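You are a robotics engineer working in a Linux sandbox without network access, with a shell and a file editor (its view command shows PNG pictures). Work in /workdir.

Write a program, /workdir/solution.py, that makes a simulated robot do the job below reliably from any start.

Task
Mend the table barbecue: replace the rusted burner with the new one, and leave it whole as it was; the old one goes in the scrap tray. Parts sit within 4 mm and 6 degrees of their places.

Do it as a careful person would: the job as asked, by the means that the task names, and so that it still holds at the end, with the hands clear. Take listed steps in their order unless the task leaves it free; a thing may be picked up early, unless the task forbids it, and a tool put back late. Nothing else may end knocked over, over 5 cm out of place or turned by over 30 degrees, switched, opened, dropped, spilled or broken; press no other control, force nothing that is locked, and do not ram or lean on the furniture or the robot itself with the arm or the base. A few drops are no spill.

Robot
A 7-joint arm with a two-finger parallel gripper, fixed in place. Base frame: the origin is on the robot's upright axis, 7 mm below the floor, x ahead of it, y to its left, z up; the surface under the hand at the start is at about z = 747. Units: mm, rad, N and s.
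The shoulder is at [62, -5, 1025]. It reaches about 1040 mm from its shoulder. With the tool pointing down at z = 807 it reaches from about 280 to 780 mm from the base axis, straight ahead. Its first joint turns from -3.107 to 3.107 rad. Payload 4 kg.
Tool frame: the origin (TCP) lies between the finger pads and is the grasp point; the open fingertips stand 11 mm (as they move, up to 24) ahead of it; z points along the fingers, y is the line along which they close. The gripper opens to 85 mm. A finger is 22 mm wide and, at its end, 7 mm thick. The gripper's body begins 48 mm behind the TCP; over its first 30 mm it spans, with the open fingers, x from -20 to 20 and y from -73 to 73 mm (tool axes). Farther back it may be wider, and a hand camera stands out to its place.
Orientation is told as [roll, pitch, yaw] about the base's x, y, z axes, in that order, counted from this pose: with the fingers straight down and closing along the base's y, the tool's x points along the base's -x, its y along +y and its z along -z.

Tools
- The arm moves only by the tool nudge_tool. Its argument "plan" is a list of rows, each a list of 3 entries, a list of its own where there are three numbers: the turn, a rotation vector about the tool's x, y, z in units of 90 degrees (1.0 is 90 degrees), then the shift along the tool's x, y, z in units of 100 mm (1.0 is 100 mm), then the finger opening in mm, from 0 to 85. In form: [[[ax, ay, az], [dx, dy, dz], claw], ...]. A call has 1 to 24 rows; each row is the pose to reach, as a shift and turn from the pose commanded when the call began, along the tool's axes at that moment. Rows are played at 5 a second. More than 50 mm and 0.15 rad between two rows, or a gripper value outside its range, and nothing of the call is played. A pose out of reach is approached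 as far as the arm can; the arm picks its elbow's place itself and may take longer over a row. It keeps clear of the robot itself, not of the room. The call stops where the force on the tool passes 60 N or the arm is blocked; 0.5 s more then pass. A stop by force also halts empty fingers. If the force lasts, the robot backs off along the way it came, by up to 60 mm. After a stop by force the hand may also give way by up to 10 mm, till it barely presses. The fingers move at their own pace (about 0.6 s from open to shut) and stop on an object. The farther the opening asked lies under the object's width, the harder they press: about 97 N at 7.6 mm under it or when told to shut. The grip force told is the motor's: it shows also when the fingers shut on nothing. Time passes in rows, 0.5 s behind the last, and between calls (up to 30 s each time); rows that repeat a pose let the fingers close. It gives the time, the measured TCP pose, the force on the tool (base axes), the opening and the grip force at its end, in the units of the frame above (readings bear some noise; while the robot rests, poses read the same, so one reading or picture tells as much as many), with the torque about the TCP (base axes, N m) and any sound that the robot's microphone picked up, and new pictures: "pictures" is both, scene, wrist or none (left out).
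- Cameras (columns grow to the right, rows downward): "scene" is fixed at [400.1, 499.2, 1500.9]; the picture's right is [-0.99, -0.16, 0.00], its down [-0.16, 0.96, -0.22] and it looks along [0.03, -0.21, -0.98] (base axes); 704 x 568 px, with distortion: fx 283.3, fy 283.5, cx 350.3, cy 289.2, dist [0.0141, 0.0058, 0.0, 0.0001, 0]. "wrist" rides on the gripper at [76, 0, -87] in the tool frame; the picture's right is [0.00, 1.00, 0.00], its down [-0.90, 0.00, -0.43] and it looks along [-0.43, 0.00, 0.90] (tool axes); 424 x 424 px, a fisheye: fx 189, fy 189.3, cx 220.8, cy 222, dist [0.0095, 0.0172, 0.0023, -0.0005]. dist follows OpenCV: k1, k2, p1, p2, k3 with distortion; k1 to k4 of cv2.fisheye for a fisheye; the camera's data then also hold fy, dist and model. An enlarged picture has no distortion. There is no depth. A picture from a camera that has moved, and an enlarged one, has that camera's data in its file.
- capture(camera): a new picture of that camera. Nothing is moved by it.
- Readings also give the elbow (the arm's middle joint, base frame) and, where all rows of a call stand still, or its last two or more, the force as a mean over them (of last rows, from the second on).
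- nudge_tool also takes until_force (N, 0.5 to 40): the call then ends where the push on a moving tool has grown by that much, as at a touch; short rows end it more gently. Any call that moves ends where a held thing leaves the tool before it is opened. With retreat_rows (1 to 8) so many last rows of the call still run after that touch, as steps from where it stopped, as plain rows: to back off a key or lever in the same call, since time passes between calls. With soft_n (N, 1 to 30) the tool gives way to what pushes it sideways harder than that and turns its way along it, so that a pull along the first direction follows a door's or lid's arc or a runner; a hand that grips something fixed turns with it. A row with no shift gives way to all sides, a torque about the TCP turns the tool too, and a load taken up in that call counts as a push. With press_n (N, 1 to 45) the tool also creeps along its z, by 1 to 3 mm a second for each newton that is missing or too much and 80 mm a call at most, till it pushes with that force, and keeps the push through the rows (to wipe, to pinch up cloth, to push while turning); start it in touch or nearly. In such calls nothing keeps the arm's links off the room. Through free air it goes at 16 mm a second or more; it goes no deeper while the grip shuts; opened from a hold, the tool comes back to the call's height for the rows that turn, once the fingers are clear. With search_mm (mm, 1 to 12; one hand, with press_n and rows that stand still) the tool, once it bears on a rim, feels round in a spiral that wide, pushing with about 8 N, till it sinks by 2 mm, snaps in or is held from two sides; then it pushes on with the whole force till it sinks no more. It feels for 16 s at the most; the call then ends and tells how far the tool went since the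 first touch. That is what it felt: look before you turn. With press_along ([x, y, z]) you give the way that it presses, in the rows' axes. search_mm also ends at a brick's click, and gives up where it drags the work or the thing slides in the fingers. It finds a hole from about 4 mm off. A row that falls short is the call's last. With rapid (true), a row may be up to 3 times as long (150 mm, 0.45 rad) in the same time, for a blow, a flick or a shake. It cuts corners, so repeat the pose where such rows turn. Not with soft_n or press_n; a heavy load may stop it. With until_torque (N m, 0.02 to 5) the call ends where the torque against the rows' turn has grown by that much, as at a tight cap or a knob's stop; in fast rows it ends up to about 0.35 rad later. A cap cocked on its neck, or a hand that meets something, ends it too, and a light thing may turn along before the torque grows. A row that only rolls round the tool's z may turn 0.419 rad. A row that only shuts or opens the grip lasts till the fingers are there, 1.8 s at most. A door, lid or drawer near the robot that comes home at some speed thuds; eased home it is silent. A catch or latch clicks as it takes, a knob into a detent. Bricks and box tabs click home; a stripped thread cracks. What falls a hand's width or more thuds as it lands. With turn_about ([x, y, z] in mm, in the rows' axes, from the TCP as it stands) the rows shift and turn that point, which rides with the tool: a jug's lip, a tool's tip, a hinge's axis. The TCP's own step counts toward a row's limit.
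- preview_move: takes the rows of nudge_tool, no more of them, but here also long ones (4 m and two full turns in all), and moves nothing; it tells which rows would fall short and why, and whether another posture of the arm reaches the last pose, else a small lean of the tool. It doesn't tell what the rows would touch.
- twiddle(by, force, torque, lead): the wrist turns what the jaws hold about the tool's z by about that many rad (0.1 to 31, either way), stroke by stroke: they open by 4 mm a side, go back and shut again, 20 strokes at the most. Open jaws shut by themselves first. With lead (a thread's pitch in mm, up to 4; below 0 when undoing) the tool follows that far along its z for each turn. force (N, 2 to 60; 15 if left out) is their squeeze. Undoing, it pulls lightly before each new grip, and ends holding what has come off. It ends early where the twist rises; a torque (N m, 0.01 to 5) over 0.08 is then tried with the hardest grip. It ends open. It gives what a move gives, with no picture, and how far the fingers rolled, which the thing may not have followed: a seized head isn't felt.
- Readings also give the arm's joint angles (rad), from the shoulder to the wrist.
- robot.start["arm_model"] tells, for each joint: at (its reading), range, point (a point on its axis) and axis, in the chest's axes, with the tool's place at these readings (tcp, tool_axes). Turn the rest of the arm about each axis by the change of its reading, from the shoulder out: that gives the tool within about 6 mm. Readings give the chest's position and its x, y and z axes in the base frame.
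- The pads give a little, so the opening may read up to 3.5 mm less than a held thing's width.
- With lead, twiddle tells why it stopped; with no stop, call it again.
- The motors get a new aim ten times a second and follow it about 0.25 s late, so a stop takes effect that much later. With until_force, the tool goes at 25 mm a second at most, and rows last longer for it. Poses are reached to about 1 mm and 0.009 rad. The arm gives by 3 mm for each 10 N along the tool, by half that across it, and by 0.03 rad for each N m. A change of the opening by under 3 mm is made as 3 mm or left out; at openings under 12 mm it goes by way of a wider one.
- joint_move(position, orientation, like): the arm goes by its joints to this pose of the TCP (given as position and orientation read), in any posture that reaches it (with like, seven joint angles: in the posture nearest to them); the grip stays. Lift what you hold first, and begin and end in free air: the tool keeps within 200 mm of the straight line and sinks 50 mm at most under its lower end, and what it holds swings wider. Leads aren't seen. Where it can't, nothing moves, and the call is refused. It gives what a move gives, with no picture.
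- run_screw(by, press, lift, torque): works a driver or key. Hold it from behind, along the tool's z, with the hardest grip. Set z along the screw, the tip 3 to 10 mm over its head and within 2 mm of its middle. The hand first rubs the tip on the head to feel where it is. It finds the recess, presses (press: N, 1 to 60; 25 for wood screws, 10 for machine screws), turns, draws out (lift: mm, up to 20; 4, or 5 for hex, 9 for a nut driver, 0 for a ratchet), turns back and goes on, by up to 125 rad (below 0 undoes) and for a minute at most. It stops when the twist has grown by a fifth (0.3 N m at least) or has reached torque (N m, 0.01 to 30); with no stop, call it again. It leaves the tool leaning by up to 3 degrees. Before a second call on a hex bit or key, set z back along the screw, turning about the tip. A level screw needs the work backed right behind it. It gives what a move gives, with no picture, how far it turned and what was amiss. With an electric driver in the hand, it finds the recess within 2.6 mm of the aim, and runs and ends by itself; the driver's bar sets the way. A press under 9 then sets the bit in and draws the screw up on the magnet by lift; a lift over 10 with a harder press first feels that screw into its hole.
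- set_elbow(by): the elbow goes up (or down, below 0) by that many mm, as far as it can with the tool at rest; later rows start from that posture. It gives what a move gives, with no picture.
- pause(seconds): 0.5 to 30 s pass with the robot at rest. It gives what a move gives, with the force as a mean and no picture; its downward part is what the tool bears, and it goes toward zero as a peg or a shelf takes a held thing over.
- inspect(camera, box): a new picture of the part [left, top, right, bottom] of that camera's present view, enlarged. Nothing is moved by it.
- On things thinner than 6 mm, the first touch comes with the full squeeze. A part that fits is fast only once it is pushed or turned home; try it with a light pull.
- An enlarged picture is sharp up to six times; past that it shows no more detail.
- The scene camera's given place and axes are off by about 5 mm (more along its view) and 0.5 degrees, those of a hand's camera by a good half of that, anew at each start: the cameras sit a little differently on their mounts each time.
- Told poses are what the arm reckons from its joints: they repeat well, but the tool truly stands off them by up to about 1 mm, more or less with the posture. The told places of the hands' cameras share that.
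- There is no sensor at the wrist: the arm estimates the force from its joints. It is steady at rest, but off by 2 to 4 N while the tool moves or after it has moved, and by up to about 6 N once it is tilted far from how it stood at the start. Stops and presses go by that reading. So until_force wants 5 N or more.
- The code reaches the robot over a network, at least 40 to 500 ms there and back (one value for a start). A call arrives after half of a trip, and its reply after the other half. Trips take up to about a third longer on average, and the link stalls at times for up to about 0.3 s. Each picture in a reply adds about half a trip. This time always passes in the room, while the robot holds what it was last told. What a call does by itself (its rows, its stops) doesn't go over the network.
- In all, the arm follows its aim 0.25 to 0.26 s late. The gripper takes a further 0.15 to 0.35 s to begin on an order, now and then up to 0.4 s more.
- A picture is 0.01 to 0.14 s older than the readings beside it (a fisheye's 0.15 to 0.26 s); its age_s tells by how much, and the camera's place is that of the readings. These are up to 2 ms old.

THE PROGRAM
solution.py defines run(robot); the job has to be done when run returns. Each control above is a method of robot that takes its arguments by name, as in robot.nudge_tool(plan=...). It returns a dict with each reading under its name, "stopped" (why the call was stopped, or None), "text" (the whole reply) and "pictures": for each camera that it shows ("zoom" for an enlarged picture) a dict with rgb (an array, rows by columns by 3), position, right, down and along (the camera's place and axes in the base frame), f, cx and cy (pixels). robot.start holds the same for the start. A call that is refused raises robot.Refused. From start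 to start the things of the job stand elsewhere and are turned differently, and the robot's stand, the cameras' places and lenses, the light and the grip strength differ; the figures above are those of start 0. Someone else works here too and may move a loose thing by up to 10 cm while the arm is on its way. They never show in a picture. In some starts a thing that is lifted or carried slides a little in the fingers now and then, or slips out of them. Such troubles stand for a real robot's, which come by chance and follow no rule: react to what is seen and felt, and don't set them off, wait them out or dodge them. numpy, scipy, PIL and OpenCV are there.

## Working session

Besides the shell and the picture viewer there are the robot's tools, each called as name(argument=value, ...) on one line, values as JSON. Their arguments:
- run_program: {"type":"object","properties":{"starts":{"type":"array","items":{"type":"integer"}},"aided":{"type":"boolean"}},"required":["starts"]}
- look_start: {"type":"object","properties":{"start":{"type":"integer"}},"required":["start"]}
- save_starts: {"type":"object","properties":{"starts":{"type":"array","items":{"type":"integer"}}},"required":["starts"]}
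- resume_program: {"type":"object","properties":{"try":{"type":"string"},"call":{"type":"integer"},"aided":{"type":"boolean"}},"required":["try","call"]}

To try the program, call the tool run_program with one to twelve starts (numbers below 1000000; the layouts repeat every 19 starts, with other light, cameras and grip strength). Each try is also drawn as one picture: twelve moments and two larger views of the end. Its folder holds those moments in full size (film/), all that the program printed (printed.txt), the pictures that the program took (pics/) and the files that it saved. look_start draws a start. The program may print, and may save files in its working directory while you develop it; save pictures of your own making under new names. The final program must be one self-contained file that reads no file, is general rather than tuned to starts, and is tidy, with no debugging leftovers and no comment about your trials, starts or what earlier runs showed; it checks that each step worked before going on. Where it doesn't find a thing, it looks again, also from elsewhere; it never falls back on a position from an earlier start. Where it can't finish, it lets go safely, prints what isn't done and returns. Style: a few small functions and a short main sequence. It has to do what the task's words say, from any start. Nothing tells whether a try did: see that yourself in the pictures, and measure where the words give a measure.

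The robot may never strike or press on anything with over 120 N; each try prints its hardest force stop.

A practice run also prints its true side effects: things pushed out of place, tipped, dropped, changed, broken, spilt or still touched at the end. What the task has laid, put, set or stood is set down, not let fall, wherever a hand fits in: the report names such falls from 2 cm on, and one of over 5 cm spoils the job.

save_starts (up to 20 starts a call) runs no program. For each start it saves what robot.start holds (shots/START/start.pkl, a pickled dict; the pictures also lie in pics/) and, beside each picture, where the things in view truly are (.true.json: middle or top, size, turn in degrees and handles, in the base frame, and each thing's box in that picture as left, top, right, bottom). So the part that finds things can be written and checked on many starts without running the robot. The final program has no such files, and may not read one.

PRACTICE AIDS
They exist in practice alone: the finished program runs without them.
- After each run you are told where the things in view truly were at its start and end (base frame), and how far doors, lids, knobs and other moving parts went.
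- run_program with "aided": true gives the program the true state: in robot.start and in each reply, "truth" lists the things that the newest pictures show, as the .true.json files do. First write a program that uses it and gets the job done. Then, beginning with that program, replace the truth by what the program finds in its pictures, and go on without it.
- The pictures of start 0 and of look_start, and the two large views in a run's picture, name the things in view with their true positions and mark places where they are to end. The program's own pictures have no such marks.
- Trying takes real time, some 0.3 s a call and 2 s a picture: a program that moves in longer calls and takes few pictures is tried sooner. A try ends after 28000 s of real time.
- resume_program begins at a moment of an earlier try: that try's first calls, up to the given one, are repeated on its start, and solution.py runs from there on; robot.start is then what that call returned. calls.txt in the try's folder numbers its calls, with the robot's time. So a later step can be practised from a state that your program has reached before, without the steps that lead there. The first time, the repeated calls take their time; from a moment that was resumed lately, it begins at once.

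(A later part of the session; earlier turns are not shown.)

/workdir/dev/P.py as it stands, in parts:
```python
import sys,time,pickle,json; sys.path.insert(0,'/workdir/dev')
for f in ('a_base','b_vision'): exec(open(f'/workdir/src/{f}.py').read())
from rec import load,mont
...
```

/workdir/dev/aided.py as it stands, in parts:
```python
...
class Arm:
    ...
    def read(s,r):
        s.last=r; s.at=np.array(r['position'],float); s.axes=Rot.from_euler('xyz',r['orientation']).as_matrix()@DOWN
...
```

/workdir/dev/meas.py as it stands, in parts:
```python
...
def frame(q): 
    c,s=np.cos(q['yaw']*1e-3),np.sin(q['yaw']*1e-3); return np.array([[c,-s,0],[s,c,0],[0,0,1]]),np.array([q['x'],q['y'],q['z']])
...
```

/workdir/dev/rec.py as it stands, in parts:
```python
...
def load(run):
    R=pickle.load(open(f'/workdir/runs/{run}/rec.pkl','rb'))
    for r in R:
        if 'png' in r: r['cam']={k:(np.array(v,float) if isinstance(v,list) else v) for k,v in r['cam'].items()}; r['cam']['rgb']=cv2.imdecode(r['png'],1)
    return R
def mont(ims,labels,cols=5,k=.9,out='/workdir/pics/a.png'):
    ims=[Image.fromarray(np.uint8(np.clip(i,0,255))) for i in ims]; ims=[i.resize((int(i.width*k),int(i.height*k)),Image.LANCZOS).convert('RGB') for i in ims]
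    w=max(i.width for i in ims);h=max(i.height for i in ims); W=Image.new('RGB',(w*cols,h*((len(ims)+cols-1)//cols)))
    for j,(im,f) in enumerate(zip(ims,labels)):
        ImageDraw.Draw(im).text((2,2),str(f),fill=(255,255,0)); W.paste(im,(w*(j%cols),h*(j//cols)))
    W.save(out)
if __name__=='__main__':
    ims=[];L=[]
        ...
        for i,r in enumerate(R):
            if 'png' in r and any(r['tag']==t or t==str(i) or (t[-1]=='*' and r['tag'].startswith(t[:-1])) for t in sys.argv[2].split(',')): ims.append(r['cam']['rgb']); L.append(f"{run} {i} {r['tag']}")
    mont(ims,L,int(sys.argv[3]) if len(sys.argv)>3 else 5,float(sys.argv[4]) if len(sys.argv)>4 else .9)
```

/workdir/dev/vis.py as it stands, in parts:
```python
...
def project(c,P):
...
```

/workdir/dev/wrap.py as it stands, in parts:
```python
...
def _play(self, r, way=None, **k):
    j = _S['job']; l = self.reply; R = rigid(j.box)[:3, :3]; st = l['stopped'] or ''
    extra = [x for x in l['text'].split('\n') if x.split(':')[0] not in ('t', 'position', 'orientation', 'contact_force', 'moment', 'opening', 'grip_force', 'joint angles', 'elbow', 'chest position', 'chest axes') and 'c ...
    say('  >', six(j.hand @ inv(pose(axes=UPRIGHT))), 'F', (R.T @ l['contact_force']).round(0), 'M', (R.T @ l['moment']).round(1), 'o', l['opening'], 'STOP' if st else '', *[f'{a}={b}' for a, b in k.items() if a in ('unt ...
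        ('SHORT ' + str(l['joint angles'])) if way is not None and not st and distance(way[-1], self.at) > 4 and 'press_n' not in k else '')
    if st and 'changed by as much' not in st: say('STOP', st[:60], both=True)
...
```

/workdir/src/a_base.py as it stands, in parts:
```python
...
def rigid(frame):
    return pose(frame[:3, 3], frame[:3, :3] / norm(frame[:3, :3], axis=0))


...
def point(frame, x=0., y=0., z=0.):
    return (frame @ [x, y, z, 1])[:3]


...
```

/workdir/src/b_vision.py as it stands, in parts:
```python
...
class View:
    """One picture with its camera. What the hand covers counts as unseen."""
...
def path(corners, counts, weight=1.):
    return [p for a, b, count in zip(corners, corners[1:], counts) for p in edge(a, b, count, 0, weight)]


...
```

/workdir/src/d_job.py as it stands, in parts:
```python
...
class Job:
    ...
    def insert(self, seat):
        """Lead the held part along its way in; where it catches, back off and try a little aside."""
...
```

run_program(starts=[0,2], aided=true)

```text
start 0: the program ran to its end; ended at 292 s after 167 calls; force stops 0; side effects: none; picture: runs/022_start0/film.png
truly, at the start (base frame, mm): burner middle [190.0, 583.0, 802.0], turned -45.0 degrees; burner middle [415.0, 409.0, 756.0], turned -42.0 degrees; flame tent middle [196.0, 589.0, 833.0], turned -45.0 degrees; flame tent middle [312.0, 473.0, 833.0], turned -45.0 degrees; wire grate middle [196.0, 589.0, 851.0], turned -45.0 degrees; wire grate middle [312.0, 473.0, 851.0], turned -45.0 degrees; scrap top [517.0, 252.0, 751.0], turned -33.0 degrees; scrap tray middle [517.0, 252.0, 764.0], turned -33.0 degrees; second barbecue dial middle [209.0, 370.0, 803.0], turned to 0.0 degrees (shut 0.0, open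 90.0); table barbecue middle [250.0, 527.0, 806.0], turned -45.0 degrees
truly, at the end (base frame, mm): burner middle [415.0, 409.0, 756.0], turned -42.0 degrees; flame tent middle [195.0, 589.0, 833.0], turned -45.0 degrees; flame tent middle [196.0, 587.0, 879.0], turned -19.0 degrees; wire grate middle [195.0, 589.0, 851.0], turned -45.0 degrees; wire grate middle [195.0, 590.0, 863.0], turned -45.0 degrees; burner pin middle [18.0, 688.0, 753.0], turned 154.0 degrees; rusted burner middle [516.0, 252.0, 760.0], turned -33.0 degrees; scrap top [517.0, 252.0, 751.0], turned -33.0 degrees; second barbecue dial middle [209.0, 370.0, 803.0], turned to 0.0 degrees (shut 0.0, open 90.0); table barbecue middle [250.0, 527.0, 806.0], turned -45.0 degrees; first barbecue dial middle [93.0, 486.0, 803.0], turned to 0.0 degrees (shut 0.0, open 90.0); scrap tray middle [517.0, 252.0, 764.0], turned -33.0 degrees; leaflet middle [689.0, 586.0, 876.0], turned -46.0 degrees
truly, parts that move: second barbecue dial turns from 0 (shut) to 90 (open) degrees: 0 at the start, 0 to 0 on the way, 0 at the end; first barbecue dial turns from 0 (shut) to 90 (open) degrees: 0 at the start, 0 to 0 on the way, 0 at the end
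91 MISHAP take_off flame tent : the part slipped out
132 take_off flame tent x 2
260 MISHAP fit new burner : there is no room to grip the new burner
264 MISHAP fit new burner : there is no room to grip the new burner
267 MISHAP fit new burner : there is no room to grip the new burner
271 MISHAP fit new burner : there is no room to grip the new burner
274 MISHAP fit new burner : there is no room to grip the new burner
278 MISHAP fit new burner : there is no room to grip the new burner
282 MISHAP fit new burner : there is no room to grip the new burner
285 MISHAP fit new burner : there is no room to grip the new burner
285 fit new burner x 8
Stopped, as there is no room to grip the new burner. Not done: fit the new burner; pin the burner; put the flame tent back; put the grate back
291 END grate[-91   0  -2]0/0 tent[-88  -2  15]26/0 burner[ 218   31 -119]3/0 burner[ 417  -12 -115]12/0 tray[ 418  -12 -110]12/0

start 2: the program ran to its end; ended at 678 s after 283 calls; force stops 0; side effects: none; picture: runs/022_start2/film.png
truly, at the start (base frame, mm): burner middle [317.0, 450.0, 745.0], turned 137.0 degrees; flame tent middle [60.0, 625.0, 823.0], turned -42.0 degrees; flame tent middle [185.0, 513.0, 823.0], turned -42.0 degrees; wire grate middle [60.0, 625.0, 842.0], turned -42.0 degrees; wire grate middle [185.0, 513.0, 842.0], turned -42.0 degrees; scrap top [395.0, 317.0, 740.0], turned -52.0 degrees; second barbecue dial middle [86.0, 403.0, 793.0], turned to 0.0 degrees (shut 0.0, open 90.0); table barbecue middle [119.0, 565.0, 796.0], turned -42.0 degrees; first barbecue dial middle [-39.0, 515.0, 793.0], turned to 0.0 degrees (shut 0.0, open 90.0); scrap tray middle [395.0, 317.0, 753.0], turned -52.0 degrees
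truly, at the end (base frame, mm): burner middle [177.0, 502.0, 792.0], turned -42.0 degrees; flame tent middle [60.0, 625.0, 823.0], turned -42.0 degrees; flame tent middle [60.0, 620.0, 871.0], turned -16.0 degrees; wire grate middle [60.0, 625.0, 842.0], turned -42.0 degrees; wire grate middle [62.0, 625.0, 854.0], turned -42.0 degrees; burner pin middle [250.0, 593.0, 797.0], turned 133.0 degrees; rusted burner middle [394.0, 317.0, 749.0], turned -52.0 degrees; scrap top [395.0, 317.0, 740.0], turned -52.0 degrees; table barbecue middle [119.0, 565.0, 796.0], turned -42.0 degrees; scrap tray middle [395.0, 317.0, 753.0], turned -52.0 degrees; leaflet middle [572.0, 605.0, 876.0], turned -45.0 degrees
truly, parts that move: second barbecue dial turns from 0 (shut) to 90 (open) degrees: 0 at the start, 0 to 0 on the way, 0 at the end; first barbecue dial turns from 0 (shut) to 90 (open) degrees: 0 at the start, 0 to 0 on the way, 0 at the end
267 MISHAP fit new burner : the fingers missed the new burner
342 MISHAP fit new burner : the new burner needs a new grip
424 fit new burner x 4
453 MISHAP fit_pin : the fingers missed the pin
521 MISHAP fit_pin : the pin needs a new grip
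564 MISHAP fit_pin : the fingers missed the pin
634 MISHAP fit_pin : the part slipped out
644 MISHAP fit_pin : there is no room to grip the pin
648 MISHAP fit_pin : there is no room to grip the pin
671 fit_pin x 8
Stopped, as there is no room to grip the pin. Not done: pin the burner; put the flame tent back; put the grate back
677 END grate[-88   1  -2]-0/0 tent[-86  -4  16]26/0 burner[ 91 -14 -69]-0/0 pin[ 84 110 -63]175/90 burner[ 396   -6 -115]-10/0 tray[ 397   -6 -110]-10/0
```

```bash
cd /workdir && cat > dev/lg.sh <<'EOF'
#!/bin/bash
# lg.sh RUN t0 t1 [pattern to keep]
awk -v a=$2 -v b=$3 '$1+0>=a && $1+0<=b' /workdir/runs/$1/log.txt | grep -E "${4:-.}" | sed -E 's/ +/ /g; s/\[ /[/g; s/ \]/]/g; s/\.( |\])/\1/g; s/-0( |\])/0\1/g; s/until_force=/u/; s/true yaw/y/' | cut -c1-${5:-170}
EOF
chmod +x dev/lg.sh; dev/lg.sh 022_start0 0 262 '^ *[0-9.]+ +[A-Za-z]'
```

```text
 0.0 gt off [0 0.2 0.1]
 0.0 STEP survey 1
 0.0 FIREBOX [None] 40000 0.79 [249.4 526.3 872 0 0 -44.9] 0.3s
 9.9 swing [1.22, 0.6, -0.01, 1.02, 0.0, 1.52, -0.44] like [1.23, 0.6, 0.0, 1.02, -0.0, 1.52, -0.44]
 9.9 RIM [None] 20000 0.36 [255.8 535.6 871.6 0 0 -45.2] 0.7s
 29.5 PADS [None, None, None, None, None, None] 3000 0.67 [2.9 -0.5 -0.7 0 0 0] 0.4s
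 29.5 RIM [None, None, None, None, None, None] 4000 0.30 [252.8 531.9 863.6 0 0 -45.1] 1.8s
 38.8 CAL [-1.2 -0.5 -0.6 0 0 0.3] -0.42% mount [0 2 1.9 -0.2 0.2 -0.4]
 38.8 STEP take_off grate 1
 44.4 GRID [6, 7] 3000 0.62 [89.4 0.5 -10.6 0.1 0.1 -0.1] ERR [-0.1 0.2 0.7] y 0.1 tilt 0 0.3s
 53.2 GRID [8] 1500 0.48 [88.7 0.6 -10.8 0.1 0.5 0] ERR [0 -0.5 0.5] y 0.1 tilt 0 0.1s
 58.9 GRID [9] 1500 0.37 [-87.4 -1.2 33 0.2 0.4 0.3] ERR [-0.4 -0.5 1.7] y 0.1 tilt 0 0.1s
 67.0 released
 67.0 STEP take_off flame tent 1
 72.8 ROOF [10, 11] 3000 0.34 [89.6 2.4 -45.3 -0.9 0.3 0.1] ERR [0.2 2.3 0.8] y 0.1 tilt 0 0.3s
 72.8 ROOF [10, 11] 20000 0.34 [89.6 2.1 -45.5 -0.6 0.2 0.1] ERR [0.2 1.9 0.6] y 0.1 tilt 0 0.8s
 72.8 ROOF [10, 11] 30000 0.34 [89.5 2.1 -45.5 -0.3 -0.9 -179.9] ERR [0.2 1.9 0.6] y 0.1 tilt 0 1.2s
 72.8 ROOF [10, 11] 20000 0.35 [89.5 2.5 -45.2 -1.2 1.5 0.2] ERR [0.3 2.4 0.9] y 0.1 tilt 0 0.9s
 85.8 ROOF [12] 1500 0.24 [89.2 4.5 -46.1 1.9 0.3 0.3] ERR [-0.2 3.8 0] y 0.1 tilt 0 0.1s
 91.3 MISHAP take_off flame tent : the part slipped out
 97.9 released
 97.9 STEP take_off flame tent 2
 102.6 ROOF [13, 14] 3000 0.18 [113.1 -0.1 -4.4 3 -0.3 1.4] ERR [6.7 0.6 47.1] y 8.1 tilt 3 0.4s
 102.6 ROOF [13, 14] 20000 0.19 [111.6 3.3 -6 0 0.3 8.5] ERR [5.2 4.5 45.6] y 8.1 tilt 3 0.9s
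 102.6 ROOF [13, 14] 30000 0.19 [111.5 3.2 -5.9 0 0.4 8.5] ERR [5.2 4.4 45.7] y 8.1 tilt 3 1.3s
 102.6 ROOF [13, 14] 20000 0.36 [105.1 0.3 -50.6 2.1 -0.1 7.7] ERR [-1.3 1.1 0.9] y 8.1 tilt 3 0.9s
 115.5 ROOF [15] 1500 0.25 [104.3 8.9 -51.8 5.3 0.5 8.1] ERR [-1.9 9.1 -0.3] y 8.1 tilt 3 0.1s
 123.7 ROOF [16] 1500 0.30 [-83.3 -7.3 22.5 8.5 1.7 25] ERR [-0.2 1.2 -0.2] y 26.1 tilt 9 0.1s
 131.6 released
 131.6 take_off flame tent x 2
 131.6 STEP draw_pin 1
 141.5 swing [0.49, 0.62, -1.06, 1.92, 1.64, 0.82, -1.7] like [0.45, 0.61, -1.11, 1.95, 1.63, 0.85, -1.7]
 149.9 KNOB [17] 1500 0.61 [89.1 96.6 -54.1 93.6 -0.3 -0.3] ERR [-0.2 1.3 -0.7] y 0.1 tilt 0 0.1s
 176.0 KNOB [18] 1500 0.70 [-301.7 -71.6 66.7 -1.1 5.4 -160.1] ERR [-2.7 0.4 1] y -160.9 tilt 96 0.1s
 189.8 released
 189.8 STEP scrap 1
 202.6 swing [0.49, 0.36, -0.03, 1.62, 0.02, 1.16, 0.26] like [0.51, 0.36, 0.0, 1.62, -0.0, 1.16, 0.28]
 203.8 BOWL [19] 12000 0.86 [418.5 -10.1 -128.6 0 0 12] ERR [0.7 1.5 -0.9] y 12.1 tilt 0 0.1s
 208.1 RUST [20, 21] 3000 0.56 [89.5 -9.2 -68.8 -1 0 0.2] ERR [0.1 -0.3 0.1] y 0.1 tilt 0 0.2s
 219.2 RUST [22] 1500 0.52 [88.2 -9.1 -69.2 -0.4 -0.1 0] ERR [-1.3 -0.1 -0.3] y 0.1 tilt 0 0.1s
 230.9 BOWL [23] 12000 0.83 [416.7 -9.1 -128.6 0 0 12.3] ERR [-1.1 2.5 -0.9] y 12.1 tilt 0 0.1s
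 232.8 RUST [24] 1500 0.63 [416 -5 28.6 0 -0.1 12.2] ERR [-0.2 3.5 -2.8] y 12.1 tilt 0 0.1s
 245.4 released
 245.4 STEP scrap 2
 252.7 BOWL [25] 12000 0.90 [417.3 -11.4 -128.6 0 0 12] ERR [-0.5 0.1 -0.9] y 12.1 tilt 0 0.1s
 256.4 RUST [26, 27] 3000 0.56 [417 -10 -118.5 -1.3 -0.3 12] ERR [-0.1 2.4 -3.8] y 12.1 tilt 0 0.2s
 256.4 STEP fit new burner 1
 260.1 STEEL [28, 29] 3000 0.46 [218 31.3 -116.4 -0.5 -0.2 2.8] ERR [-0.1 0.8 2.6] y 3.1 tilt 0 0.4s
 260.1 MISHAP fit new burner : there is no room to grip the new burner
 260.1 STEP fit new burner 2
```

```bash
cd /workdir && dev/lg.sh 022_start0 0 92 '>'
```

```text
 9.9 > [0.2 -7.4 174.6 -0.1 0.2 0] F [-1 1 -2] M [0 -0.2 0.1] o 85.1 
 12.5 > [20.5 -74.6 122.3 22.9 -0.2 0.2] F [-1 0 -2] M [0.2 -0.2 -0.1] o 85.1 joints allow a turn about the tool's z of: [1.745, -4.538] 
 16.3 > [93.2 -19.2 120.3 20 15.8 73.1] F [-2 1 -2] M [0 -0.1 0] o 85.1 joints allow a turn about the tool's z of: [4.712, -2.793] 
 22.3 > [-47.3 -19.4 119.5 17.8 -15.3 -67.9] F [-1 -1 1] M [0.2 -0.2 0] o 85.1 joints allow a turn about the tool's z of: [1.571, -5.236] 
 23.2 > [-53 -19.2 120.8 20.1 -15.9 -73.2] F [0 0 0] M [0 0 0] o 85.1 joints allow a turn about the tool's z of: [1.396, -5.236] 
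 27.1 > [279.9 -0.4 109.4 0.1 0.2 0.2] F [-1 1 1] M [-0.1 -0.1 0] o 85.1 joints allow a turn about the tool's z of: [3.84, -3.84] 
 29.5 > [89.9 0.2 53.5 -0.1 -0.1 -0.1] F [-2 1 -1] M [-0.2 -0.3 0.1] o 85.1 joints allow a turn about the tool's z of: [3.491, -4.014] 
 33.8 > [87 5.2 61.2 0 0 0] F [-2 0 -1] M [0 -0.3 0.2] o 15.7 mean force: [-1.31, 1.69, -0.92] joints allow a turn about the tool's z of: [3.491, -4.014] 
 35.8 > [90.1 0.4 29.4 0 0 0] F [0 2 0] M [-0.2 -0.1 0.1] o 15.7 u8 joints allow a turn about the tool's z of: [3.491, -4.014] 
 38.8 > [89.9 0.6 18.1 0 0 0] F [0 1 0] M [0 -0.2 0] o 15.7 STOP u6 joints allow a turn about the tool's z of: [3.491, -4.014] 
 41.4 > [90.1 -0.7 61.8 0 0.1 -0.5] F [-2 -1 0] M [0.2 -0.3 0] o 15.7 u15 joints allow a turn about the tool's z of: [3.491, -4.014] 
 42.7 > [161.3 -40 62.1 0.1 0.1 -0.1] F [-1 0 -1] M [0 -0.1 0] o 15.7 joints allow a turn about the tool's z of: [3.84, -4.189] 
 44.4 > [91.5 -39.3 62.1 0 -0.2 -0.2] F [0 1 -1] M [-0.2 -0.1 0.1] o 15.7 joints allow a turn about the tool's z of: [3.665, -4.189] 
 46.4 > [92.2 -40 62.1 0 0 -0.1] F [-1 1 -1] M [-0.2 -0.2 0.1] o 36.4 mean force: [-0.03, 1.08, -0.74] joints allow a turn about the tool's z of: [3.665, -4.189] 
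 47.6 > [90 0.8 61.7 -0.1 0 -0.1] F [-1 1 -1] M [-0.1 -0.2 0] o 36.4 joints allow a turn about the tool's z of: [3.491, -4.014] 
 49.7 > [89 0.3 25.2 0 0 -0.1] F [-3 0 0] M [-0.1 -0.4 -0.1] o 36.4 u10 joints allow a turn about the tool's z of: [3.491, -4.014] 
 51.6 > [89.7 -0.2 7.1 0 0 -0.1] F [0 1 -1] M [-0.1 0 0] o 36.4 u6 joints allow a turn about the tool's z of: [3.491, -4.014] 
 53.2 > [89.4 0.5 7.2 0.2 0.2 -0.1] F [0 0 0] M [0.1 -0.2 0] o 26.3 mean force: [-0.03, 0.6, -0.49] joints allow a turn about the tool's z of: [3.491, -4.014] 
 55.4 > [89.4 0.3 26.8 -0.1 -0.2 0] F [-2 0 -4] M [0 -0.3 0] o 26.3 u16 joints allow a turn about the tool's z of: [3.491, -4.014] 
 57.0 > [89.4 0 49.8 0 -0.2 0] F [-1 2 -4] M [-0.2 -0.2 0] o 26.3 u15 joints allow a turn about the tool's z of: [3.491, -4.014] 
 58.9 > [-88 -0.6 50.3 0.1 -0.1 0] F [0 0 -2] M [0 -0.1 -0.1] o 26.3 joints allow a turn about the tool's z of: [2.967, -4.014] 
 60.9 > [-87.6 -0.2 30.3 -0.3 -0.6 0] F [-2 1 -4] M [-0.1 -0.3 0.1] o 26.3 u8 joints allow a turn about the tool's z of: [2.967, -4.014] 
 63.3 > [-88.6 0.5 21.2 0.1 -0.2 0] F [-1 1 -1] M [0 -0.2 0] o 26.3 STOP u5 joints allow a turn about the tool's z of: [2.967, -4.189] 
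 64.2 > [-88.6 0.6 21.3 0.1 -0.3 0] F [-1 1 -2] M [0 -0.3 0.1] o 26.3 mean force: [-0.24, 0.95, -1.96] joints allow a turn about the tool's z of: [2.967, -4.189] 
 65.6 > [-88.6 0.6 21.6 0.2 -0.3 0] F [-1 1 0] M [-0.2 -0.2 0.1] o 37.2 mean force: [-0.08, 1.1, -0.4] joints allow a turn about the tool's z of: [2.967, -4.189] 
 67.0 > [-88.3 0.3 39 0.1 -0.3 0] F [-1 -1 -1] M [0.3 -0.2 0] o 37.2 joints allow a turn about the tool's z of: [2.793, -4.014] 
 68.6 > [-88.7 0.2 62 0.2 -0.3 0] F [-1 0 -2] M [0 -0.2 -0.2] o 37.2 u15 joints allow a turn about the tool's z of: [2.793, -4.014] 
 70.9 > [159.6 -51.6 63.1 0.1 -0.3 -0.4] F [-1 2 -2] M [-0.2 -0.2 0.1] o 37.2 joints allow a turn about the tool's z of: [3.84, -4.189] 
 72.8 > [88.3 -50.1 61.4 -0.1 0.1 0.1] F [-2 1 -1] M [-0.1 -0.3 0] o 37.2 joints allow a turn about the tool's z of: [3.665, -4.189] 
 77.5 > [88.5 -51.1 62.5 -0.1 0.2 0] F [-2 1 -1] M [0 -0.2 0] o 61.9 mean force: [-0.64, 1.6, -1.2] joints allow a turn about the tool's z of: [3.665, -4.189] 
 78.6 > [89.6 3.7 61.3 -1.4 0.4 0.2] F [1 1 -1] M [0 0.2 0.2] o 61.9 joints allow a turn about the tool's z of: [3.491, -4.014] 
 81.8 > [89.8 3 -4.1 -1.2 0.4 0.1] F [-1 1 -1] M [-0.1 -0.2 0] o 61.9 u10 joints allow a turn about the tool's z of: [3.491, -4.014] 
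 83.8 > [89.6 3 -22.2 -0.8 0.1 0.1] F [-2 0 -1] M [0.1 -0.3 0] o 61.9 u6 joints allow a turn about the tool's z of: [3.491, -4.014] 
 85.8 > [89.7 3 -21.8 -0.8 0.1 0.1] F [-2 0 -1] M [0.1 -0.2 0] o 52.1 mean force: [-1.36, 1.33, -0.69] joints allow a turn about the tool's z of: [3.491, -4.014] 
 87.8 > [89.5 0.4 -6.5 -2.5 -0.1 0.5] F [-1 3 -2] M [-0.1 -0.2 0] o 52.1 u16 joints allow a turn about the tool's z of: [3.491, -4.014] 
 89.5 > [89.7 -2.7 19.1 -2.7 -0.1 0.1] F [0 0 -3] M [0 -0.1 0] o 52.1 u16 joints allow a turn about the tool's z of: [3.491, -4.014] 
```

```bash
cd /workdir && sed -i "s/'chest position', 'chest axes')/'chest position', 'chest axes', 'mean force', \"joints allow a turn about the tool's z of\")/" dev/wrap.py && cat > dev/Q.py <<'EOF'
import sys,time,pickle,json,glob,os; sys.path.insert(0,'/workdir/dev')
for f in ('a_base','b_vision','c_arm','d_job'): exec(open(f'/workdir/src/{f}.py').read())
from rec import mont
np.set_printoptions(linewidth=200,suppress=True,precision=2)
_L={}
def rec(run):
    if run not in _L:
        R=pickle.load(open(f'/workdir/runs/{run}/rec.pkl','rb')); P=[r for r in R if r['kind']=='pic']
        for r in P: r['cam']['rgb']=cv2.imdecode(r['png'],1)
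        _L[run]=(P,[r for r in R if r['kind']=='locate'])
    return _L[run]
def view(run,i):
    P,L=rec(run); r=P[i]; v=View(r['cam'],r['white'],r['mount'],r['opening'],r['hand'])
    fr=[l['frames'][l['views'].index(i)] for l in L if i in l['views']]
    v.frame=fr[0] if fr else inv(r['box'])@v.frame; v.index=i; return v
def locs(run,shape=None): return [l for l in rec(run)[1] if shape in (None,l['shape'])]
def six(A):
    A=rigid(A); return np.r_[A[:3,3],np.degrees(Rotation.from_matrix(A[:3,:3]).as_rotvec())].round(1)
def draw(part,view,T,col=(0,255,0),im=None,k=1):
    im=cv2.resize(np.uint8(np.clip(view.rgb,0,255)),None,fx=k,fy=k,interpolation=cv2.INTER_CUBIC) if im is None else im
    if T is None: return im
    p=part.probes; P=p[:,:3]@T[:3,:3].T+T[:3,3]; D=p[:,3:6]@T[:3,:3].T; n=np.cross(P-view.frame[:3,3],D); n/=norm(n,axis=1)[:,None]; P=P+n*p[:,6:7]*norm(T[:3,0])
    for u,v,w in zip(*view.project(P),p[:,7]): cv2.circle(im,(int(((u+.5)*k-.5)*16),int(((v+.5)*k-.5)*16)),14,col if w>0 else (255,0,255),-1,cv2.LINE_AA,4)
    return im
def crop(im,v,T,k,half):
    u,w=v.project(point(T)[None]); u=int(np.clip(u[0]*k,half,im.shape[1]-half)); w=int(np.clip(w[0]*k,half,im.shape[0]-half)); return im[w-half:w+half,u-half:u+half]
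if __name__=='__main__':
    # Q.py "run:i,j run:k" cols zoom [crop half]
    ims=[];Ls=[]; k=float(sys.argv[3])
    for item in sys.argv[1].split():
        run,ids=item.split(':')
        for i in map(int,ids.split(',')):
            v=view(run,i); ls=[l for l in locs(run) if i in l['views']]; l=max(ls,key=lambda l:l['score']) if ls else None
            im=draw(globals()[l['shape']] if l else None,v,l['at'] if l else None,k=k)
            if len(sys.argv)>4 and l: im=crop(im,v,l['at'],k,int(sys.argv[4]))
            ims.append(im); Ls.append(f'{run} {i}')
    mont(ims,Ls,int(sys.argv[2]),1)
EOF
python3 dev/Q.py "022_start0:11,12,14,15" 2 1.7; sed -i 's/joints allow a turn.*\]//; s/mean force: \[[^]]*\]//' runs/022_*/log.txt; dev/lg.sh 022_start0 89 99; grep -n "left the tool" runs/022_start0/calls.txt | head -3 | cut -c1-600
```

```text
 89.5 > [89.7 -2.7 19.1 -2.7 -0.1 0.1] F [0 0 -3] M [0 -0.1 0] o 52.1 u16 
 91.3 MISHAP take_off flame tent : the part slipped out
 94.0 > [89 -2 19.1 -2.7 -0.1 0.1] F [-1 0 -1] M [0 -0.2 0.1] o 0.0 STOP u6 
 95.0 > [89 -2 18.9 -2.6 -0.1 0.1] F [-1 0 -1] M [0 -0.2 0.1] o 0.0 
 96.5 > [88.7 -2 18.6 -2.7 -0.1 0] F [-2 0 -1] M [0.1 -0.3 0.1] o 61.9 
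 97.9 > [89.3 -1.3 36.7 -2.7 -0.1 0] F [-2 0 0] M [0 -0.4 0] o 61.9 
 97.9 released
 97.9 STEP take_off flame tent 2
```

View /workdir/pics/a.png

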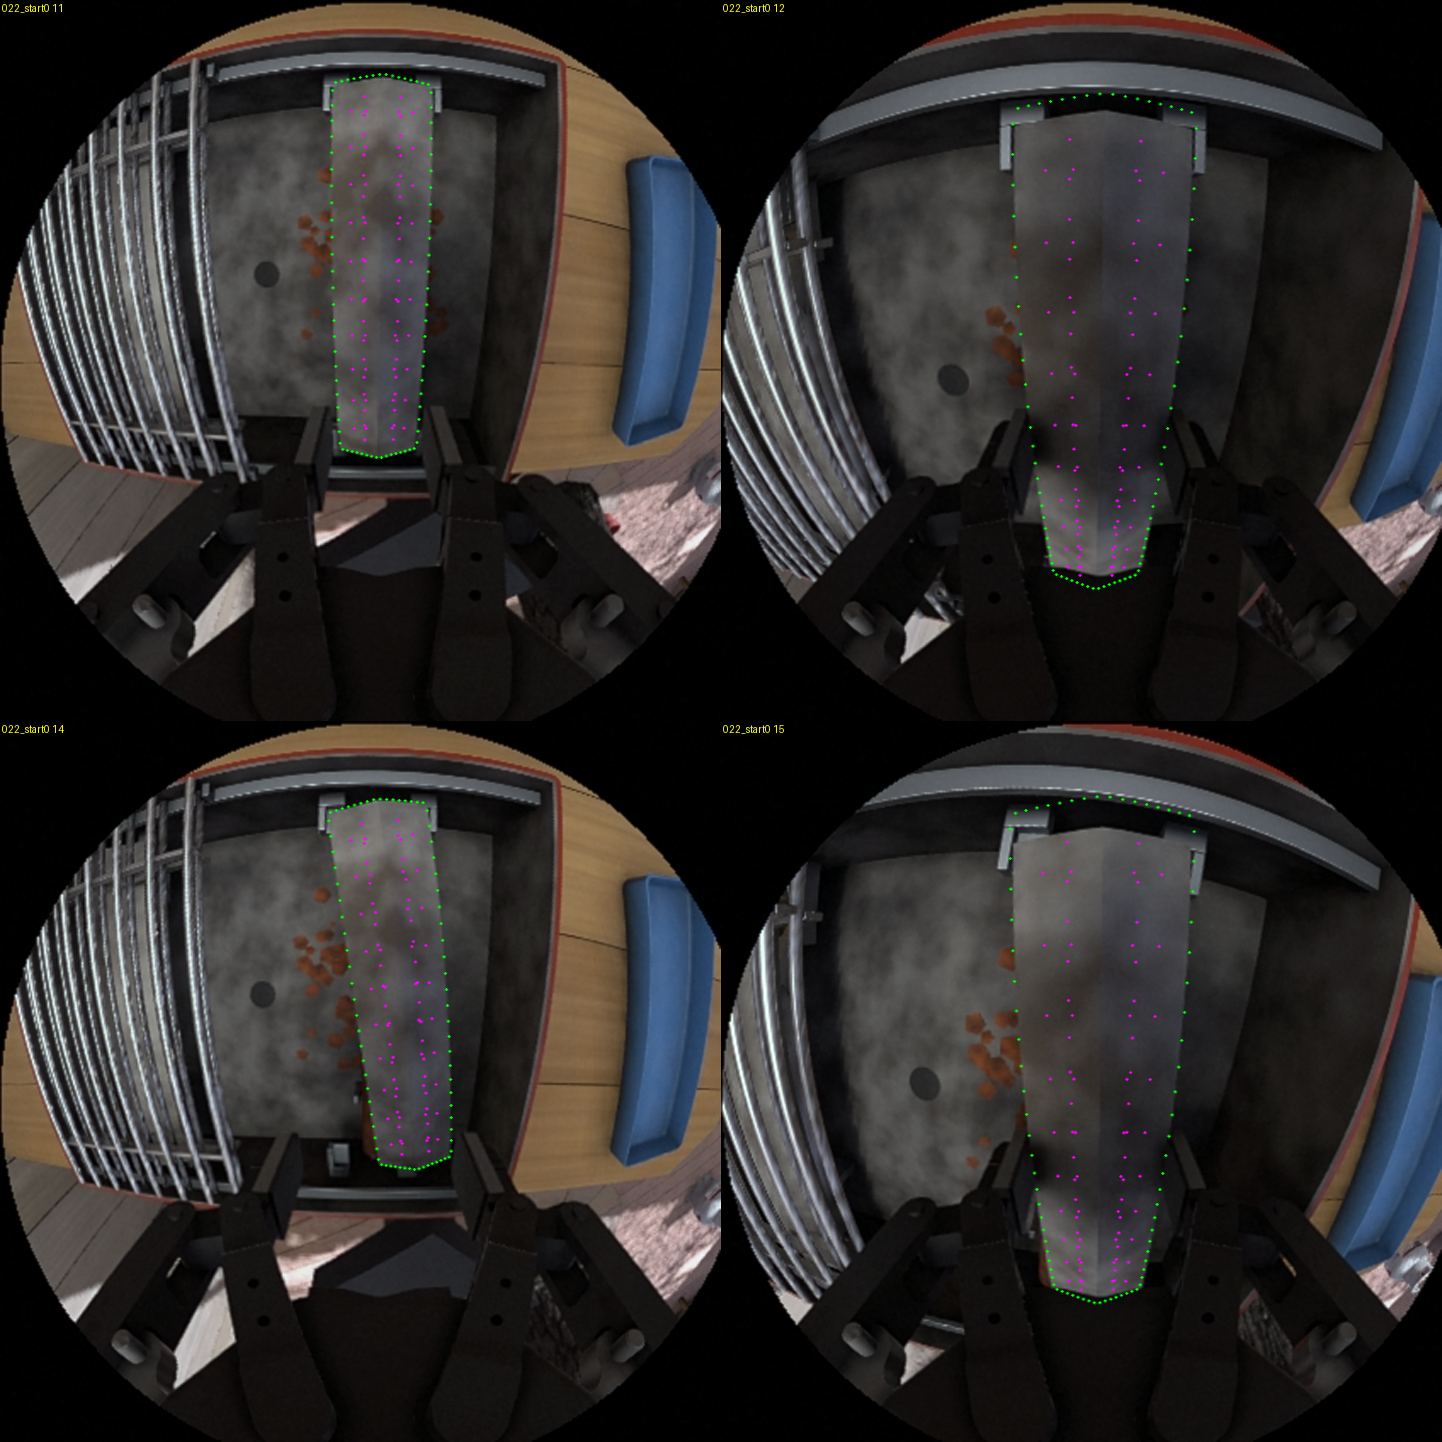

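```bash
cd /workdir && dev/lg.sh 022_start2 222 425 | grep -v -E ' (20000|30000) 0\.[012]' | cut -c1-135
```

```text
 222.6 > [395.5 -6.5 -95.9 0.1 0 -9.7] F [-1 2 -3] M [-0.4 -0.1 -0.2] o 17.6 STOP u5 
 223.6 > [395.6 -6.4 -96 0.1 0 -9.7] F [-1 1 -4] M [-0.1 -0.1 -0.2] o 17.6 
 225.0 > [395.5 -6.5 -95.8 0.5 0.1 -9.7] F [-1 1 -1] M [-0.1 0 0] o 30.1 
 226.4 > [395.5 -6.9 -77.5 0.5 0.1 -9.7] F [1 1 -2] M [-0.1 0.2 -0.1] o 30.1 
 226.4 released
 226.4 STEP scrap 2
 232.4 > [395.3 -7.7 61.8 0.5 0.1 -9.7] F [0 1 -2] M [-0.2 0.1 0] o 30.1 u15 
 234.0 > [396.7 -106.7 61.4 0.3 -0.2 0.4] F [0 -1 -2] M [-0.1 0.1 0] o 30.1 
 234.0 BOWL [22] 12000 0.94 [396.2 -6.7 -128.6 0 0 -9.6] ERR [-0.6 -0.9 -0.4] y -10.1 tilt 0 0.1s
 236.0 > [468.4 -51 61.8 0.1 0 -0.1] F [1 -1 -1] M [-0.1 0.1 0] o 30.1 
 237.8 > [397.5 -51.5 61.9 0 -0.1 0] F [-1 1 -2] M [-0.2 -0.1 -0.2] o 30.1 
 237.8 RUST [23, 24] 3000 0.53 [395.6 -6.4 -117.1 -1.8 0.2 -9.7] ERR [-0.5 0.1 -2.5] y -10.1 tilt 0 0.2s
 237.8 STEP fit new burner 1
 239.7 > [332.8 -44.2 62.2 -0.2 -0.1 -0.1] F [0 0 -2] M [0 0.1 0] o 30.1 
 241.4 > [263.8 -44.4 62.2 -0.2 0 0.1] F [-1 1 -2] M [-0.1 -0.1 0] o 30.1 
 241.4 STEEL [25, 26] 3000 0.22 [240.3 42.1 -118.9 0.6 0 1.8] ERR [0.5 -2.3 0] y 178.9 tilt 0 0.4s
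 241.4 STEEL [25, 26] 30000 0.49 [240.3 43 -119.3 0 -0.4 178.7] ERR [0.5 -1.3 -0.4] y 178.9 tilt 0 0.9s
 245.2 > [264.6 -43.5 62.3 -0.1 0.1 0.5] F [-1 1 -2] M [-0.1 -0.1 0] o 26.9 
 246.5 > [265.2 -43.6 130.6 -0.1 0.1 0.3] F [-1 -1 -3] M [0 -0.1 -0.1] o 26.9 
 256.5 > [248.6 122.5 130.5 13.6 -0.3 178.1] F [-1 -1 -1] M [-0.1 -0.1 -0.1] o 26.9 
 256.5 swing [0.78, 0.73, -0.33, 1.05, 0.07, 1.35, 2.92] like [0.8, 0.71, -0.28, 1.07, 0.04, 1.35, 2.94]
 257.7 > [248.3 122.9 61.2 13.4 -0.8 178.2] F [-1 1 0] M [-0.2 0.1 -0.1] o 26.9 
 263.7 > [248.4 122.8 -77.2 13.4 -1 178.2] F [-1 0 -1] M [0 0 -0.1] o 26.9 u10 
 265.7 > [246.4 123.1 -94.7 13.2 -1 178.2] F [-1 2 -1] M [-0.2 -0.1 0] o 26.9 u6 
 267.1 > [246.3 123 -94.9 13.4 -1 178.2] F [-1 2 -1] M [-0.2 -0.1 0] o 0.0 
 267.1 MISHAP fit new burner : the fingers missed the new burner
 268.6 > [246.3 123.1 -94.9 13.4 -1 178.2] F [-1 2 -1] M [-0.2 -0.1 0] o 26.9 
 268.6 STEP fit new burner 2
 275.2 > [245.9 123.5 62.7 13.4 -1 178.2] F [-1 1 -2] M [-0.1 0 -0.1] o 26.9 u15 
 276.4 > [245.1 124.4 128.8 13.4 -1 178.2] F [-1 0 -3] M [0 0.1 -0.1] o 26.9 
 285.9 > [317.4 -4.3 129.8 0 0.1 0.2] F [1 0 -2] M [0 0.1 -0.1] o 26.9 
 285.9 swing [0.9, 0.42, -0.01, 1.54, 0.0, 1.17, -0.08] like [0.92, 0.42, 0.0, 1.54, -0.0, 1.17, -0.08]
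 287.1 > [317.2 -3.8 62.1 0 0.1 0.2] F [-1 1 -1] M [-0.3 0.1 0] o 26.9 
 288.9 > [246.3 -4.2 62.2 0 -0.1 -0.1] F [-1 0 -2] M [-0.1 -0.1 -0.1] o 26.9 
 288.9 STEEL [27, 28] 3000 0.26 [244.5 -60.2 -117.3 0 -1.2 178.4] ERR [-0.2 0.2 1.6] y 178.9 tilt 0 0.4s
 293.2 > [317.6 -71.8 62.5 0.2 0 -0.1] F [0 1 -1] M [-0.3 0.1 -0.1] o 26.9 
 295.8 > [248.1 -70.9 61.6 0 -0.1 -0.2] F [-1 0 -2] M [-0.1 -0.1 0] o 26.9 
 295.8 STEEL [29, 30] 3000 0.37 [244 -61.4 -117.5 0 -1.7 178.5] ERR [-0.8 -1 1.4] y 178.9 tilt 0 0.4s
 298.5 > [247.4 -71.7 61.6 0 -0.1 -0.2] F [-1 0 -2] M [-0.1 -0.1 0] o 26.9 
 299.8 > [247.6 -71.8 130.3 0.1 -0.1 -0.2] F [-2 2 -4] M [-0.1 -0.2 -0.1] o 26.9 
 309.8 > [249.2 -62 129.8 13.5 -1.7 178.1] F [-2 -1 -1] M [0 -0.2 0] o 26.9 
 309.8 swing [0.55, 0.36, -0.56, 1.73, 0.05, 1.05, 2.86] like [0.57, 0.34, -0.53, 1.74, 0.03, 1.05, 2.87]
 311.0 > [250.5 -62.1 61.3 13.1 -1.6 178.1] F [-2 0 -2] M [-0.1 -0.1 0.1] o 26.9 
 317.2 > [250.4 -62 -78.5 13.1 -1.8 178.1] F [-1 1 -1] M [-0.3 0 0] o 26.9 u10 
 319.4 > [247.4 -61.2 -96.2 13.5 -2.3 178.1] F [-2 0 -2] M [-0.1 -0.1 0] o 26.9 u6 
 321.0 > [247.1 -61.4 -96.3 13.5 -2.3 178.1] F [-2 0 -2] M [0 -0.1 0] o 18.4 
 321.0 STEEL [31] 1500 0.54 [243.4 -61.7 -119.4 0.7 -0.6 179] ERR [-1.3 -1.3 -0.5] y 178.9 tilt 0 0.2s
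 327.9 > [247.4 -61.7 50.6 13.5 -2.3 178.1] F [-1 1 -4] M [-0.3 0 0] o 18.4 u15 
 329.4 > [269.7 0.5 49.9 12.7 -1.3 179.2] F [-1 1 -4] M [-0.3 0 0] o 18.4 
 329.4 STEEL [32] 1500 0.47 [266.5 0.2 26.5 0 0.9 179.7] ERR [-0.5 -1 0] y 179.9 tilt 1 0.2s
 335.8 > [268.7 -0.2 -84.2 12.6 -2 179.2] F [0 0 -5] M [-0.2 0.2 0] o 18.4 u8 
 338.3 > [268.6 1 -96.1 12.6 -2 179.2] F [-1 0 -4] M [0 -0.1 0] o 18.4 STOP u5 
 339.3 > [268.6 1.2 -96 12.6 -2 179.2] F [-1 0 -5] M [0 -0.1 0] o 18.4 
 340.7 > [268.6 1.3 -95.8 12.6 -2 179.2] F [-1 0 -2] M [0 -0.1 0.1] o 27.5 
 342.2 > [271 0.4 -78.4 12.6 -2 179.2] F [-1 0 -2] M [-0.1 -0.1 -0.2] o 27.5 
 342.2 released
 342.2 MISHAP fit new burner : the new burner needs a new grip
 342.2 STEP fit new burner 3
 348.3 > [271.3 -0.4 61.4 12.6 -2 179.2] F [-1 1 -3] M [-0.2 0 0] o 27.5 u15 
 349.6 > [271.8 -0.8 130.1 12.6 -2.2 179.2] F [-2 0 -1] M [-0.2 -0.1 -0.1] o 27.5 
 358.9 > [340.8 -46.6 129.6 0.1 0 0.2] F [-2 1 -1] M [-0.2 -0.1 0] o 27.5 
 358.9 swing [0.9, 0.33, 0.04, 1.68, -0.02, 1.12, -0.01] like [0.87, 0.34, 0.0, 1.68, -0.0, 1.13, -0.03]
 360.1 > [341 -45.1 62.2 -0.2 0 -0.3] F [0 0 -1] M [-0.1 0 0] o 27.5 
 362.0 > [270.4 -45.6 62.6 -0.1 -0.1 0.1] F [-2 0 -1] M [0.1 -0.2 0.1] o 27.5 
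 362.0 STEEL [33, 34] 3000 0.47 [266 1 -118.1 -0.2 -0.6 179.6] ERR [-0.3 -1 0.9] y 179.9 tilt 0 0.4s
 363.8 > [271.3 -44.1 62.6 -0.1 0 0.3] F [-2 0 -1] M [0.1 -0.2 0.1] o 27.5 
 365.2 > [271.3 -44.8 130.4 0 0 0.3] F [0 0 -1] M [0 0.2 0] o 27.5 
 375.1 > [266 0.6 129.8 0.2 -0.4 179.3] F [-1 0 -2] M [-0.1 0 0] o 27.5 
 375.1 swing [0.96, 0.44, -0.08, 1.51, 0.04, 1.18, 2.92] like [1.02, 0.44, 0.0, 1.51, 0.0, 1.18, 2.95]
 376.3 > [266 1.2 61.7 -0.6 -0.6 179.8] F [-1 1 -3] M [-0.1 0 0] o 27.5 
 382.4 > [266.5 0.8 -81.9 -0.6 -0.6 179.8] F [0 0 -1] M [-0.1 0.1 0.1] o 27.5 u10 
 384.4 > [266.3 1.1 -99.9 -0.5 -0.6 179.8] F [-1 0 -1] M [0 -0.1 0.1] o 27.5 u6 
 386.0 > [266.3 1.1 -99.3 -0.5 -0.6 179.8] F [-1 0 -1] M [-0.2 -0.1 0.1] o 17.9 
 386.0 STEEL [35] 1500 0.60 [267.1 1.6 -119.4 0.4 0 -179.9] ERR [-0.7 -0.3 -0.5] y 179.9 tilt 0 0.2s
 393.1 > [266.6 1 50.4 -0.5 -0.4 179.8] F [-1 1 -4] M [-0.2 0 0] o 17.9 u15 
 398.7 > [121.1 1.6 50.2 -0.2 0 30.8] F [-1 0 -5] M [-0.1 0 0] o 17.9 
 400.5 > [90.3 0.6 50.6 -0.2 0.1 -0.3] F [0 1 -5] M [0 0 0.1] o 17.9 
 400.5 STEEL [36] 1500 0.51 [90 0.5 30.9 0.3 0 -0.5] ERR [-1.2 0.4 0.1] y -0.1 tilt 0 0.2s
 404.4 > [90.6 0.2 -16.1 -0.6 0.4 -0.1] F [0 2 -4] M [-0.3 0.1 0.1] o 17.9 u8 
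 404.4 STEEL [37] 1500 0.54 [89.1 -0.5 -35.6 -0.1 0.3 0.1] ERR [-1.4 0.2 -0.1] y -0.1 tilt 0 0.2s
 406.1 > [90.5 1.1 -16.3 -0.5 0.4 -0.1] F [0 2 -4] M [-0.3 0 0.1] o 17.9 
 408.1 > [90.6 11.2 -31.2 -0.2 -0.1 -0.6] F [0 1 -4] M [-0.2 0 0] o 17.9 u7 
 410.1 > [89.7 11.1 -48.4 -0.4 0.2 -0.3] F [-2 0 -3] M [-0.1 0 -0.2] o 17.9 u7 
 412.3 > [89.7 -11.1 -48.7 -0.4 0.2 -0.3] F [-4 2 -3] M [-0.2 0 -0.2] o 17.9 u7 
 412.3 STEEL [38] 1500 0.48 [89.4 -11 -68.4 0.1 -0.1 -0.4] ERR [-2 0.4 0.3] y -0.1 tilt 0 0.2s
 414.0 > [89.5 -11.1 -48.8 -0.4 0.2 -0.5] F [-4 0 -2] M [0.1 0.1 -0.3] o 17.9 
 415.4 > [90.6 -10.4 -49.9 -0.4 0.2 0.1] F [-1 1 -2] M [-0.2 0 0.1] o 27.2 
 416.8 > [89.6 -10.5 -30.3 -0.4 0.2 -0.5] F [-1 1 -2] M [-0.1 0 0] o 27.2 
 416.8 released
 416.8 STEP fit new burner 4
 421.0 > [90 -10.2 62.7 -0.4 0.2 -0.5] F [-1 0 -2] M [0 0 -0.1] o 27.2 u15 
 422.6 > [157.3 -60.8 62 -0.1 -0.1 0.1] F [-1 1 -2] M [-0.1 0 0] o 27.2 
 424.3 > [85.8 -60.4 62 -0.1 -0.3 0.3] F [0 1 -2] M [-0.2 0.2 0] o 27.2 
 424.3 STEEL [39, 40] 3000 0.36 [90.3 -10.7 -68.7 0 -0.1 -0.3] ERR [-0.4 -0.2 0] y -0.1 tilt 0 0.4s
 424.3 fit new burner x 4
 424.3 STEP fit_pin 1
```

```bash
cd /workdir && dev/lg.sh 022_start2 0 215 'CAL| 3000 | 1500 ' | cut -c1-125; dev/lg.sh 022_start2 130 175 '>' | cut -c1-125;  dev/lg.sh 022_start2 425 640 '[A-Z]{3} |press|u7|u6| 0.0' | grep -v 'STEP' | cut -c1-125
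```

```text
 29.4 PADS [None, None, None, None, None, None] 3000 0.71 [-1.2 1.7 1.9 0 0 0] 0.4s
 39.0 CAL [0.7 -0.1 0 0 0 0.1] -0.01% mount [-1.6 -0.4 -2.2 -0.1 0 0.1]
 44.8 GRID [6, 7] 3000 0.61 [89.6 0.1 -11.1 0 0.1 0] ERR [-0.1 -0.1 -0.1] y -0.1 tilt 0 0.3s
 54.0 GRID [8] 1500 0.47 [89.6 -0.3 -10.9 -0.1 0.2 -0.1] ERR [-0.2 -0.4 0.1] y -0.1 tilt 0 0.1s
 59.8 GRID [9] 1500 0.37 [-88.1 -1.5 32.6 -0.4 0.2 0.2] ERR [-0.6 -0.5 0.9] y 0.9 tilt 0 0.1s
 73.7 ROOF [10, 11] 3000 0.33 [89.8 1.9 -46.4 -0.8 0.1 0.1] ERR [0.1 1.9 0.1] y -0.1 tilt 0 0.3s
 86.7 ROOF [12] 1500 0.25 [89 8.3 -46.6 1.5 0.2 0.1] ERR [-0.8 7.9 -1.2] y -0.1 tilt 0 0.1s
 94.8 ROOF [13] 1500 0.22 [-86.3 -3.6 25.9 0.3 0.1 24.5] ERR [-2.2 4.3 -1.4] y 24.9 tilt 1 0.1s
 121.4 KNOB [14] 1500 0.51 [89.8 96.6 -54.1 93.4 0.2 0] ERR [-0.7 0.1 -0.9] y -0.1 tilt 0 0.1s
 155.0 KNOB [15] 1500 0.58 [-302 -70.9 65.7 -0.4 2.6 -160.4] ERR [0 0.4 -0.1] y -160.1 tilt 95 0.1s
 188.1 RUST [17, 18] 3000 0.53 [89.5 -8.9 -70 -1.6 0 -0.1] ERR [-0.6 -0.6 -1.3] y -0.1 tilt 0 0.2s
 199.5 RUST [19] 1500 0.54 [90 -8.6 -68.9 -1.7 0 -0.1] ERR [-0.1 -0.3 -0.2] y -0.1 tilt 0 0.1s
 213.6 RUST [21] 1500 0.62 [394.9 -5 32.5 -0.5 0.2 -9.3] ERR [-0.5 0.6 -1.5] y -9.1 tilt 1 0.1s
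 132.4 > [89.9 76.6 -27.5 44.7 -0.3 -0.2] F [0 -1 -13] M [0.1 -0.1 0.2] o 12.8 press_n=12 
 137.6 > [90 76.6 -25.6 44.6 -0.1 -0.1] F [-1 0 -12] M [0 0 0.2] o 12.8 press_n=12 
 142.8 > [89.8 75.7 -2 44.9 -0.1 -0.1] F [1 0 -3] M [0.2 0.1 0.2] o 12.8 press_n=12 heard: pop 
 146.8 > [89.9 75.4 84.6 44.9 -0.1 -0.1] F [0 0 -2] M [0 -0.1 0.2] o 12.8 u15 
 152.4 > [-197.5 -50.3 83.9 31.3 -54.4 138.7] F [-1 -1 -3] M [0.2 -0.1 0] o 12.8 
 155.0 > [-293.8 -94 84.7 -11.5 66.7 -147.4] F [-1 0 -2] M [0 0 0] o 12.8 
 162.9 > [-294.2 -92.6 -91 -11 64.2 -147.9] F [0 -2 -2] M [0.1 0.1 0.1] o 12.8 u8 
 165.6 > [-294.1 -92.4 -101.4 -11 65 -148.2] F [-1 -1 -1] M [0.1 0 0.1] o 12.8 STOP u5 
 166.6 > [-294 -92.5 -101.3 -10.8 64.3 -148.4] F [-1 -2 -2] M [0.2 0.1 0] o 12.8 
 167.8 > [-293.9 -92.4 -101.3 -11.2 64 -148.7] F [-1 -1 -2] M [0.1 0 0] o 22.4 
 169.2 > [-289.3 -105.3 -88.4 -11 64.8 -148.2] F [0 -1 -3] M [0.2 0.1 0] o 22.4 
 431.1 PEG [41, 42] 3000 0.62 [-299.6 -69.4 -116.4 0 0.7 -161.7] ERR [0.3 -0.2 5.8] y -160.1 tilt 90 0.2s
 453.2 > [-292.7 -91.6 -94.9 -9.9 62.8 -150.2] F [0 -1 1] M [0.1 0 0] o 0.0 
 453.2 MISHAP fit_pin : the fingers missed the pin
 471.1 swing [1.91, 0.93, -0.04, 0.6, 0.03, 1.61, -1.09] like [1.92, 0.93, -0.0, 0.6, -0.0, 1.61, -1.08]
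 474.1 PEG [43, 44] 3000 0.63 [-292.7 -62.9 -117.2 0 -0.2 -156.5] ERR [0 0.3 4.9] y 21.9 tilt 90 0.2s
 487.8 swing [1.92, 0.83, -0.04, 0.89, 0.31, 1.13, 2.35] like [1.94, 0.83, 0.0, 0.89, 0.28, 1.12, 2.37]
 498.4 KNOB [45] 1500 0.56 [-293.2 -62.9 -121.2 -1.2 5.4 -156] ERR [-0.5 0.2 1.6] y 21.9 tilt 90 0.1s
 507.4 KNOB [46] 1500 0.64 [-301.4 -70.8 58 0.1 -3.1 -160.6] ERR [-0.9 -1 2.2] y 39.9 tilt 86 0.1s
 517.6 > [-298.7 -77.1 -94.2 -5.2 29.1 -158.1] F [0 1 -2] M [-0.1 0.1 0.2] o 12.8 STOP u5 
 521.2 MISHAP fit_pin : the pin needs a new grip
 539.0 swing [1.92, 0.91, 0.02, 0.66, -0.02, 1.58, -1.06] like [1.92, 0.91, 0.0, 0.66, -0.0, 1.58, -1.08]
 541.7 PEG [47, 48] 3000 0.63 [-303.8 -70.5 -117.7 -0.1 -0.1 -161.9] ERR [-0.1 -0.7 4.4] y -161.1 tilt 90 0.2s
 563.8 > [-296.3 -93.4 -96.2 -10.1 62.2 -150.7] F [0 -1 0] M [0.1 0 -0.1] o 0.0 
 563.8 MISHAP fit_pin : the fingers missed the pin
 581.6 swing [1.91, 0.91, -0.04, 0.66, 0.04, 1.58, -1.09] like [1.92, 0.91, 0.0, 0.65, -0.0, 1.58, -1.08]
 584.3 PEG [49, 50] 3000 0.58 [-304.5 -66.7 -120 0 -0.1 -161.7] ERR [-1 0 2.1] y -7.1 tilt 90 0.2s
 606.5 KNOB [51] 1500 0.40 [-304.6 -67.1 -121.2 0.6 -3.8 -161.6] ERR [-1.1 -0.5 0.5] y 4.9 tilt 90 0.1s
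 622.8 KNOB [52] 1500 0.54 [91.1 96.6 61.3 92.1 -0.1 -0.1] ERR [0.7 1.4 1.2] y -90.1 tilt 3 0.1s
 627.6 KNOB [53] 1500 0.57 [89.1 95.4 -30 95.8 -0.2 0.3] ERR [0.4 2.3 0.8] y -90.1 tilt 5 0.1s
 631.2 > [89.3 78.6 -8.8 35.3 0.1 0] F [-1 -1 -2] M [0 -0.1 0.2] o 12.8 STOP u7 
 634.4 MISHAP fit_pin : the part slipped out
```

```bash
cd /workdir && python3 dev/Q.py "022_start2:14,15,51,52,53,42 022_start0:17,18" 4 6 170
```

```text
(no output)
```

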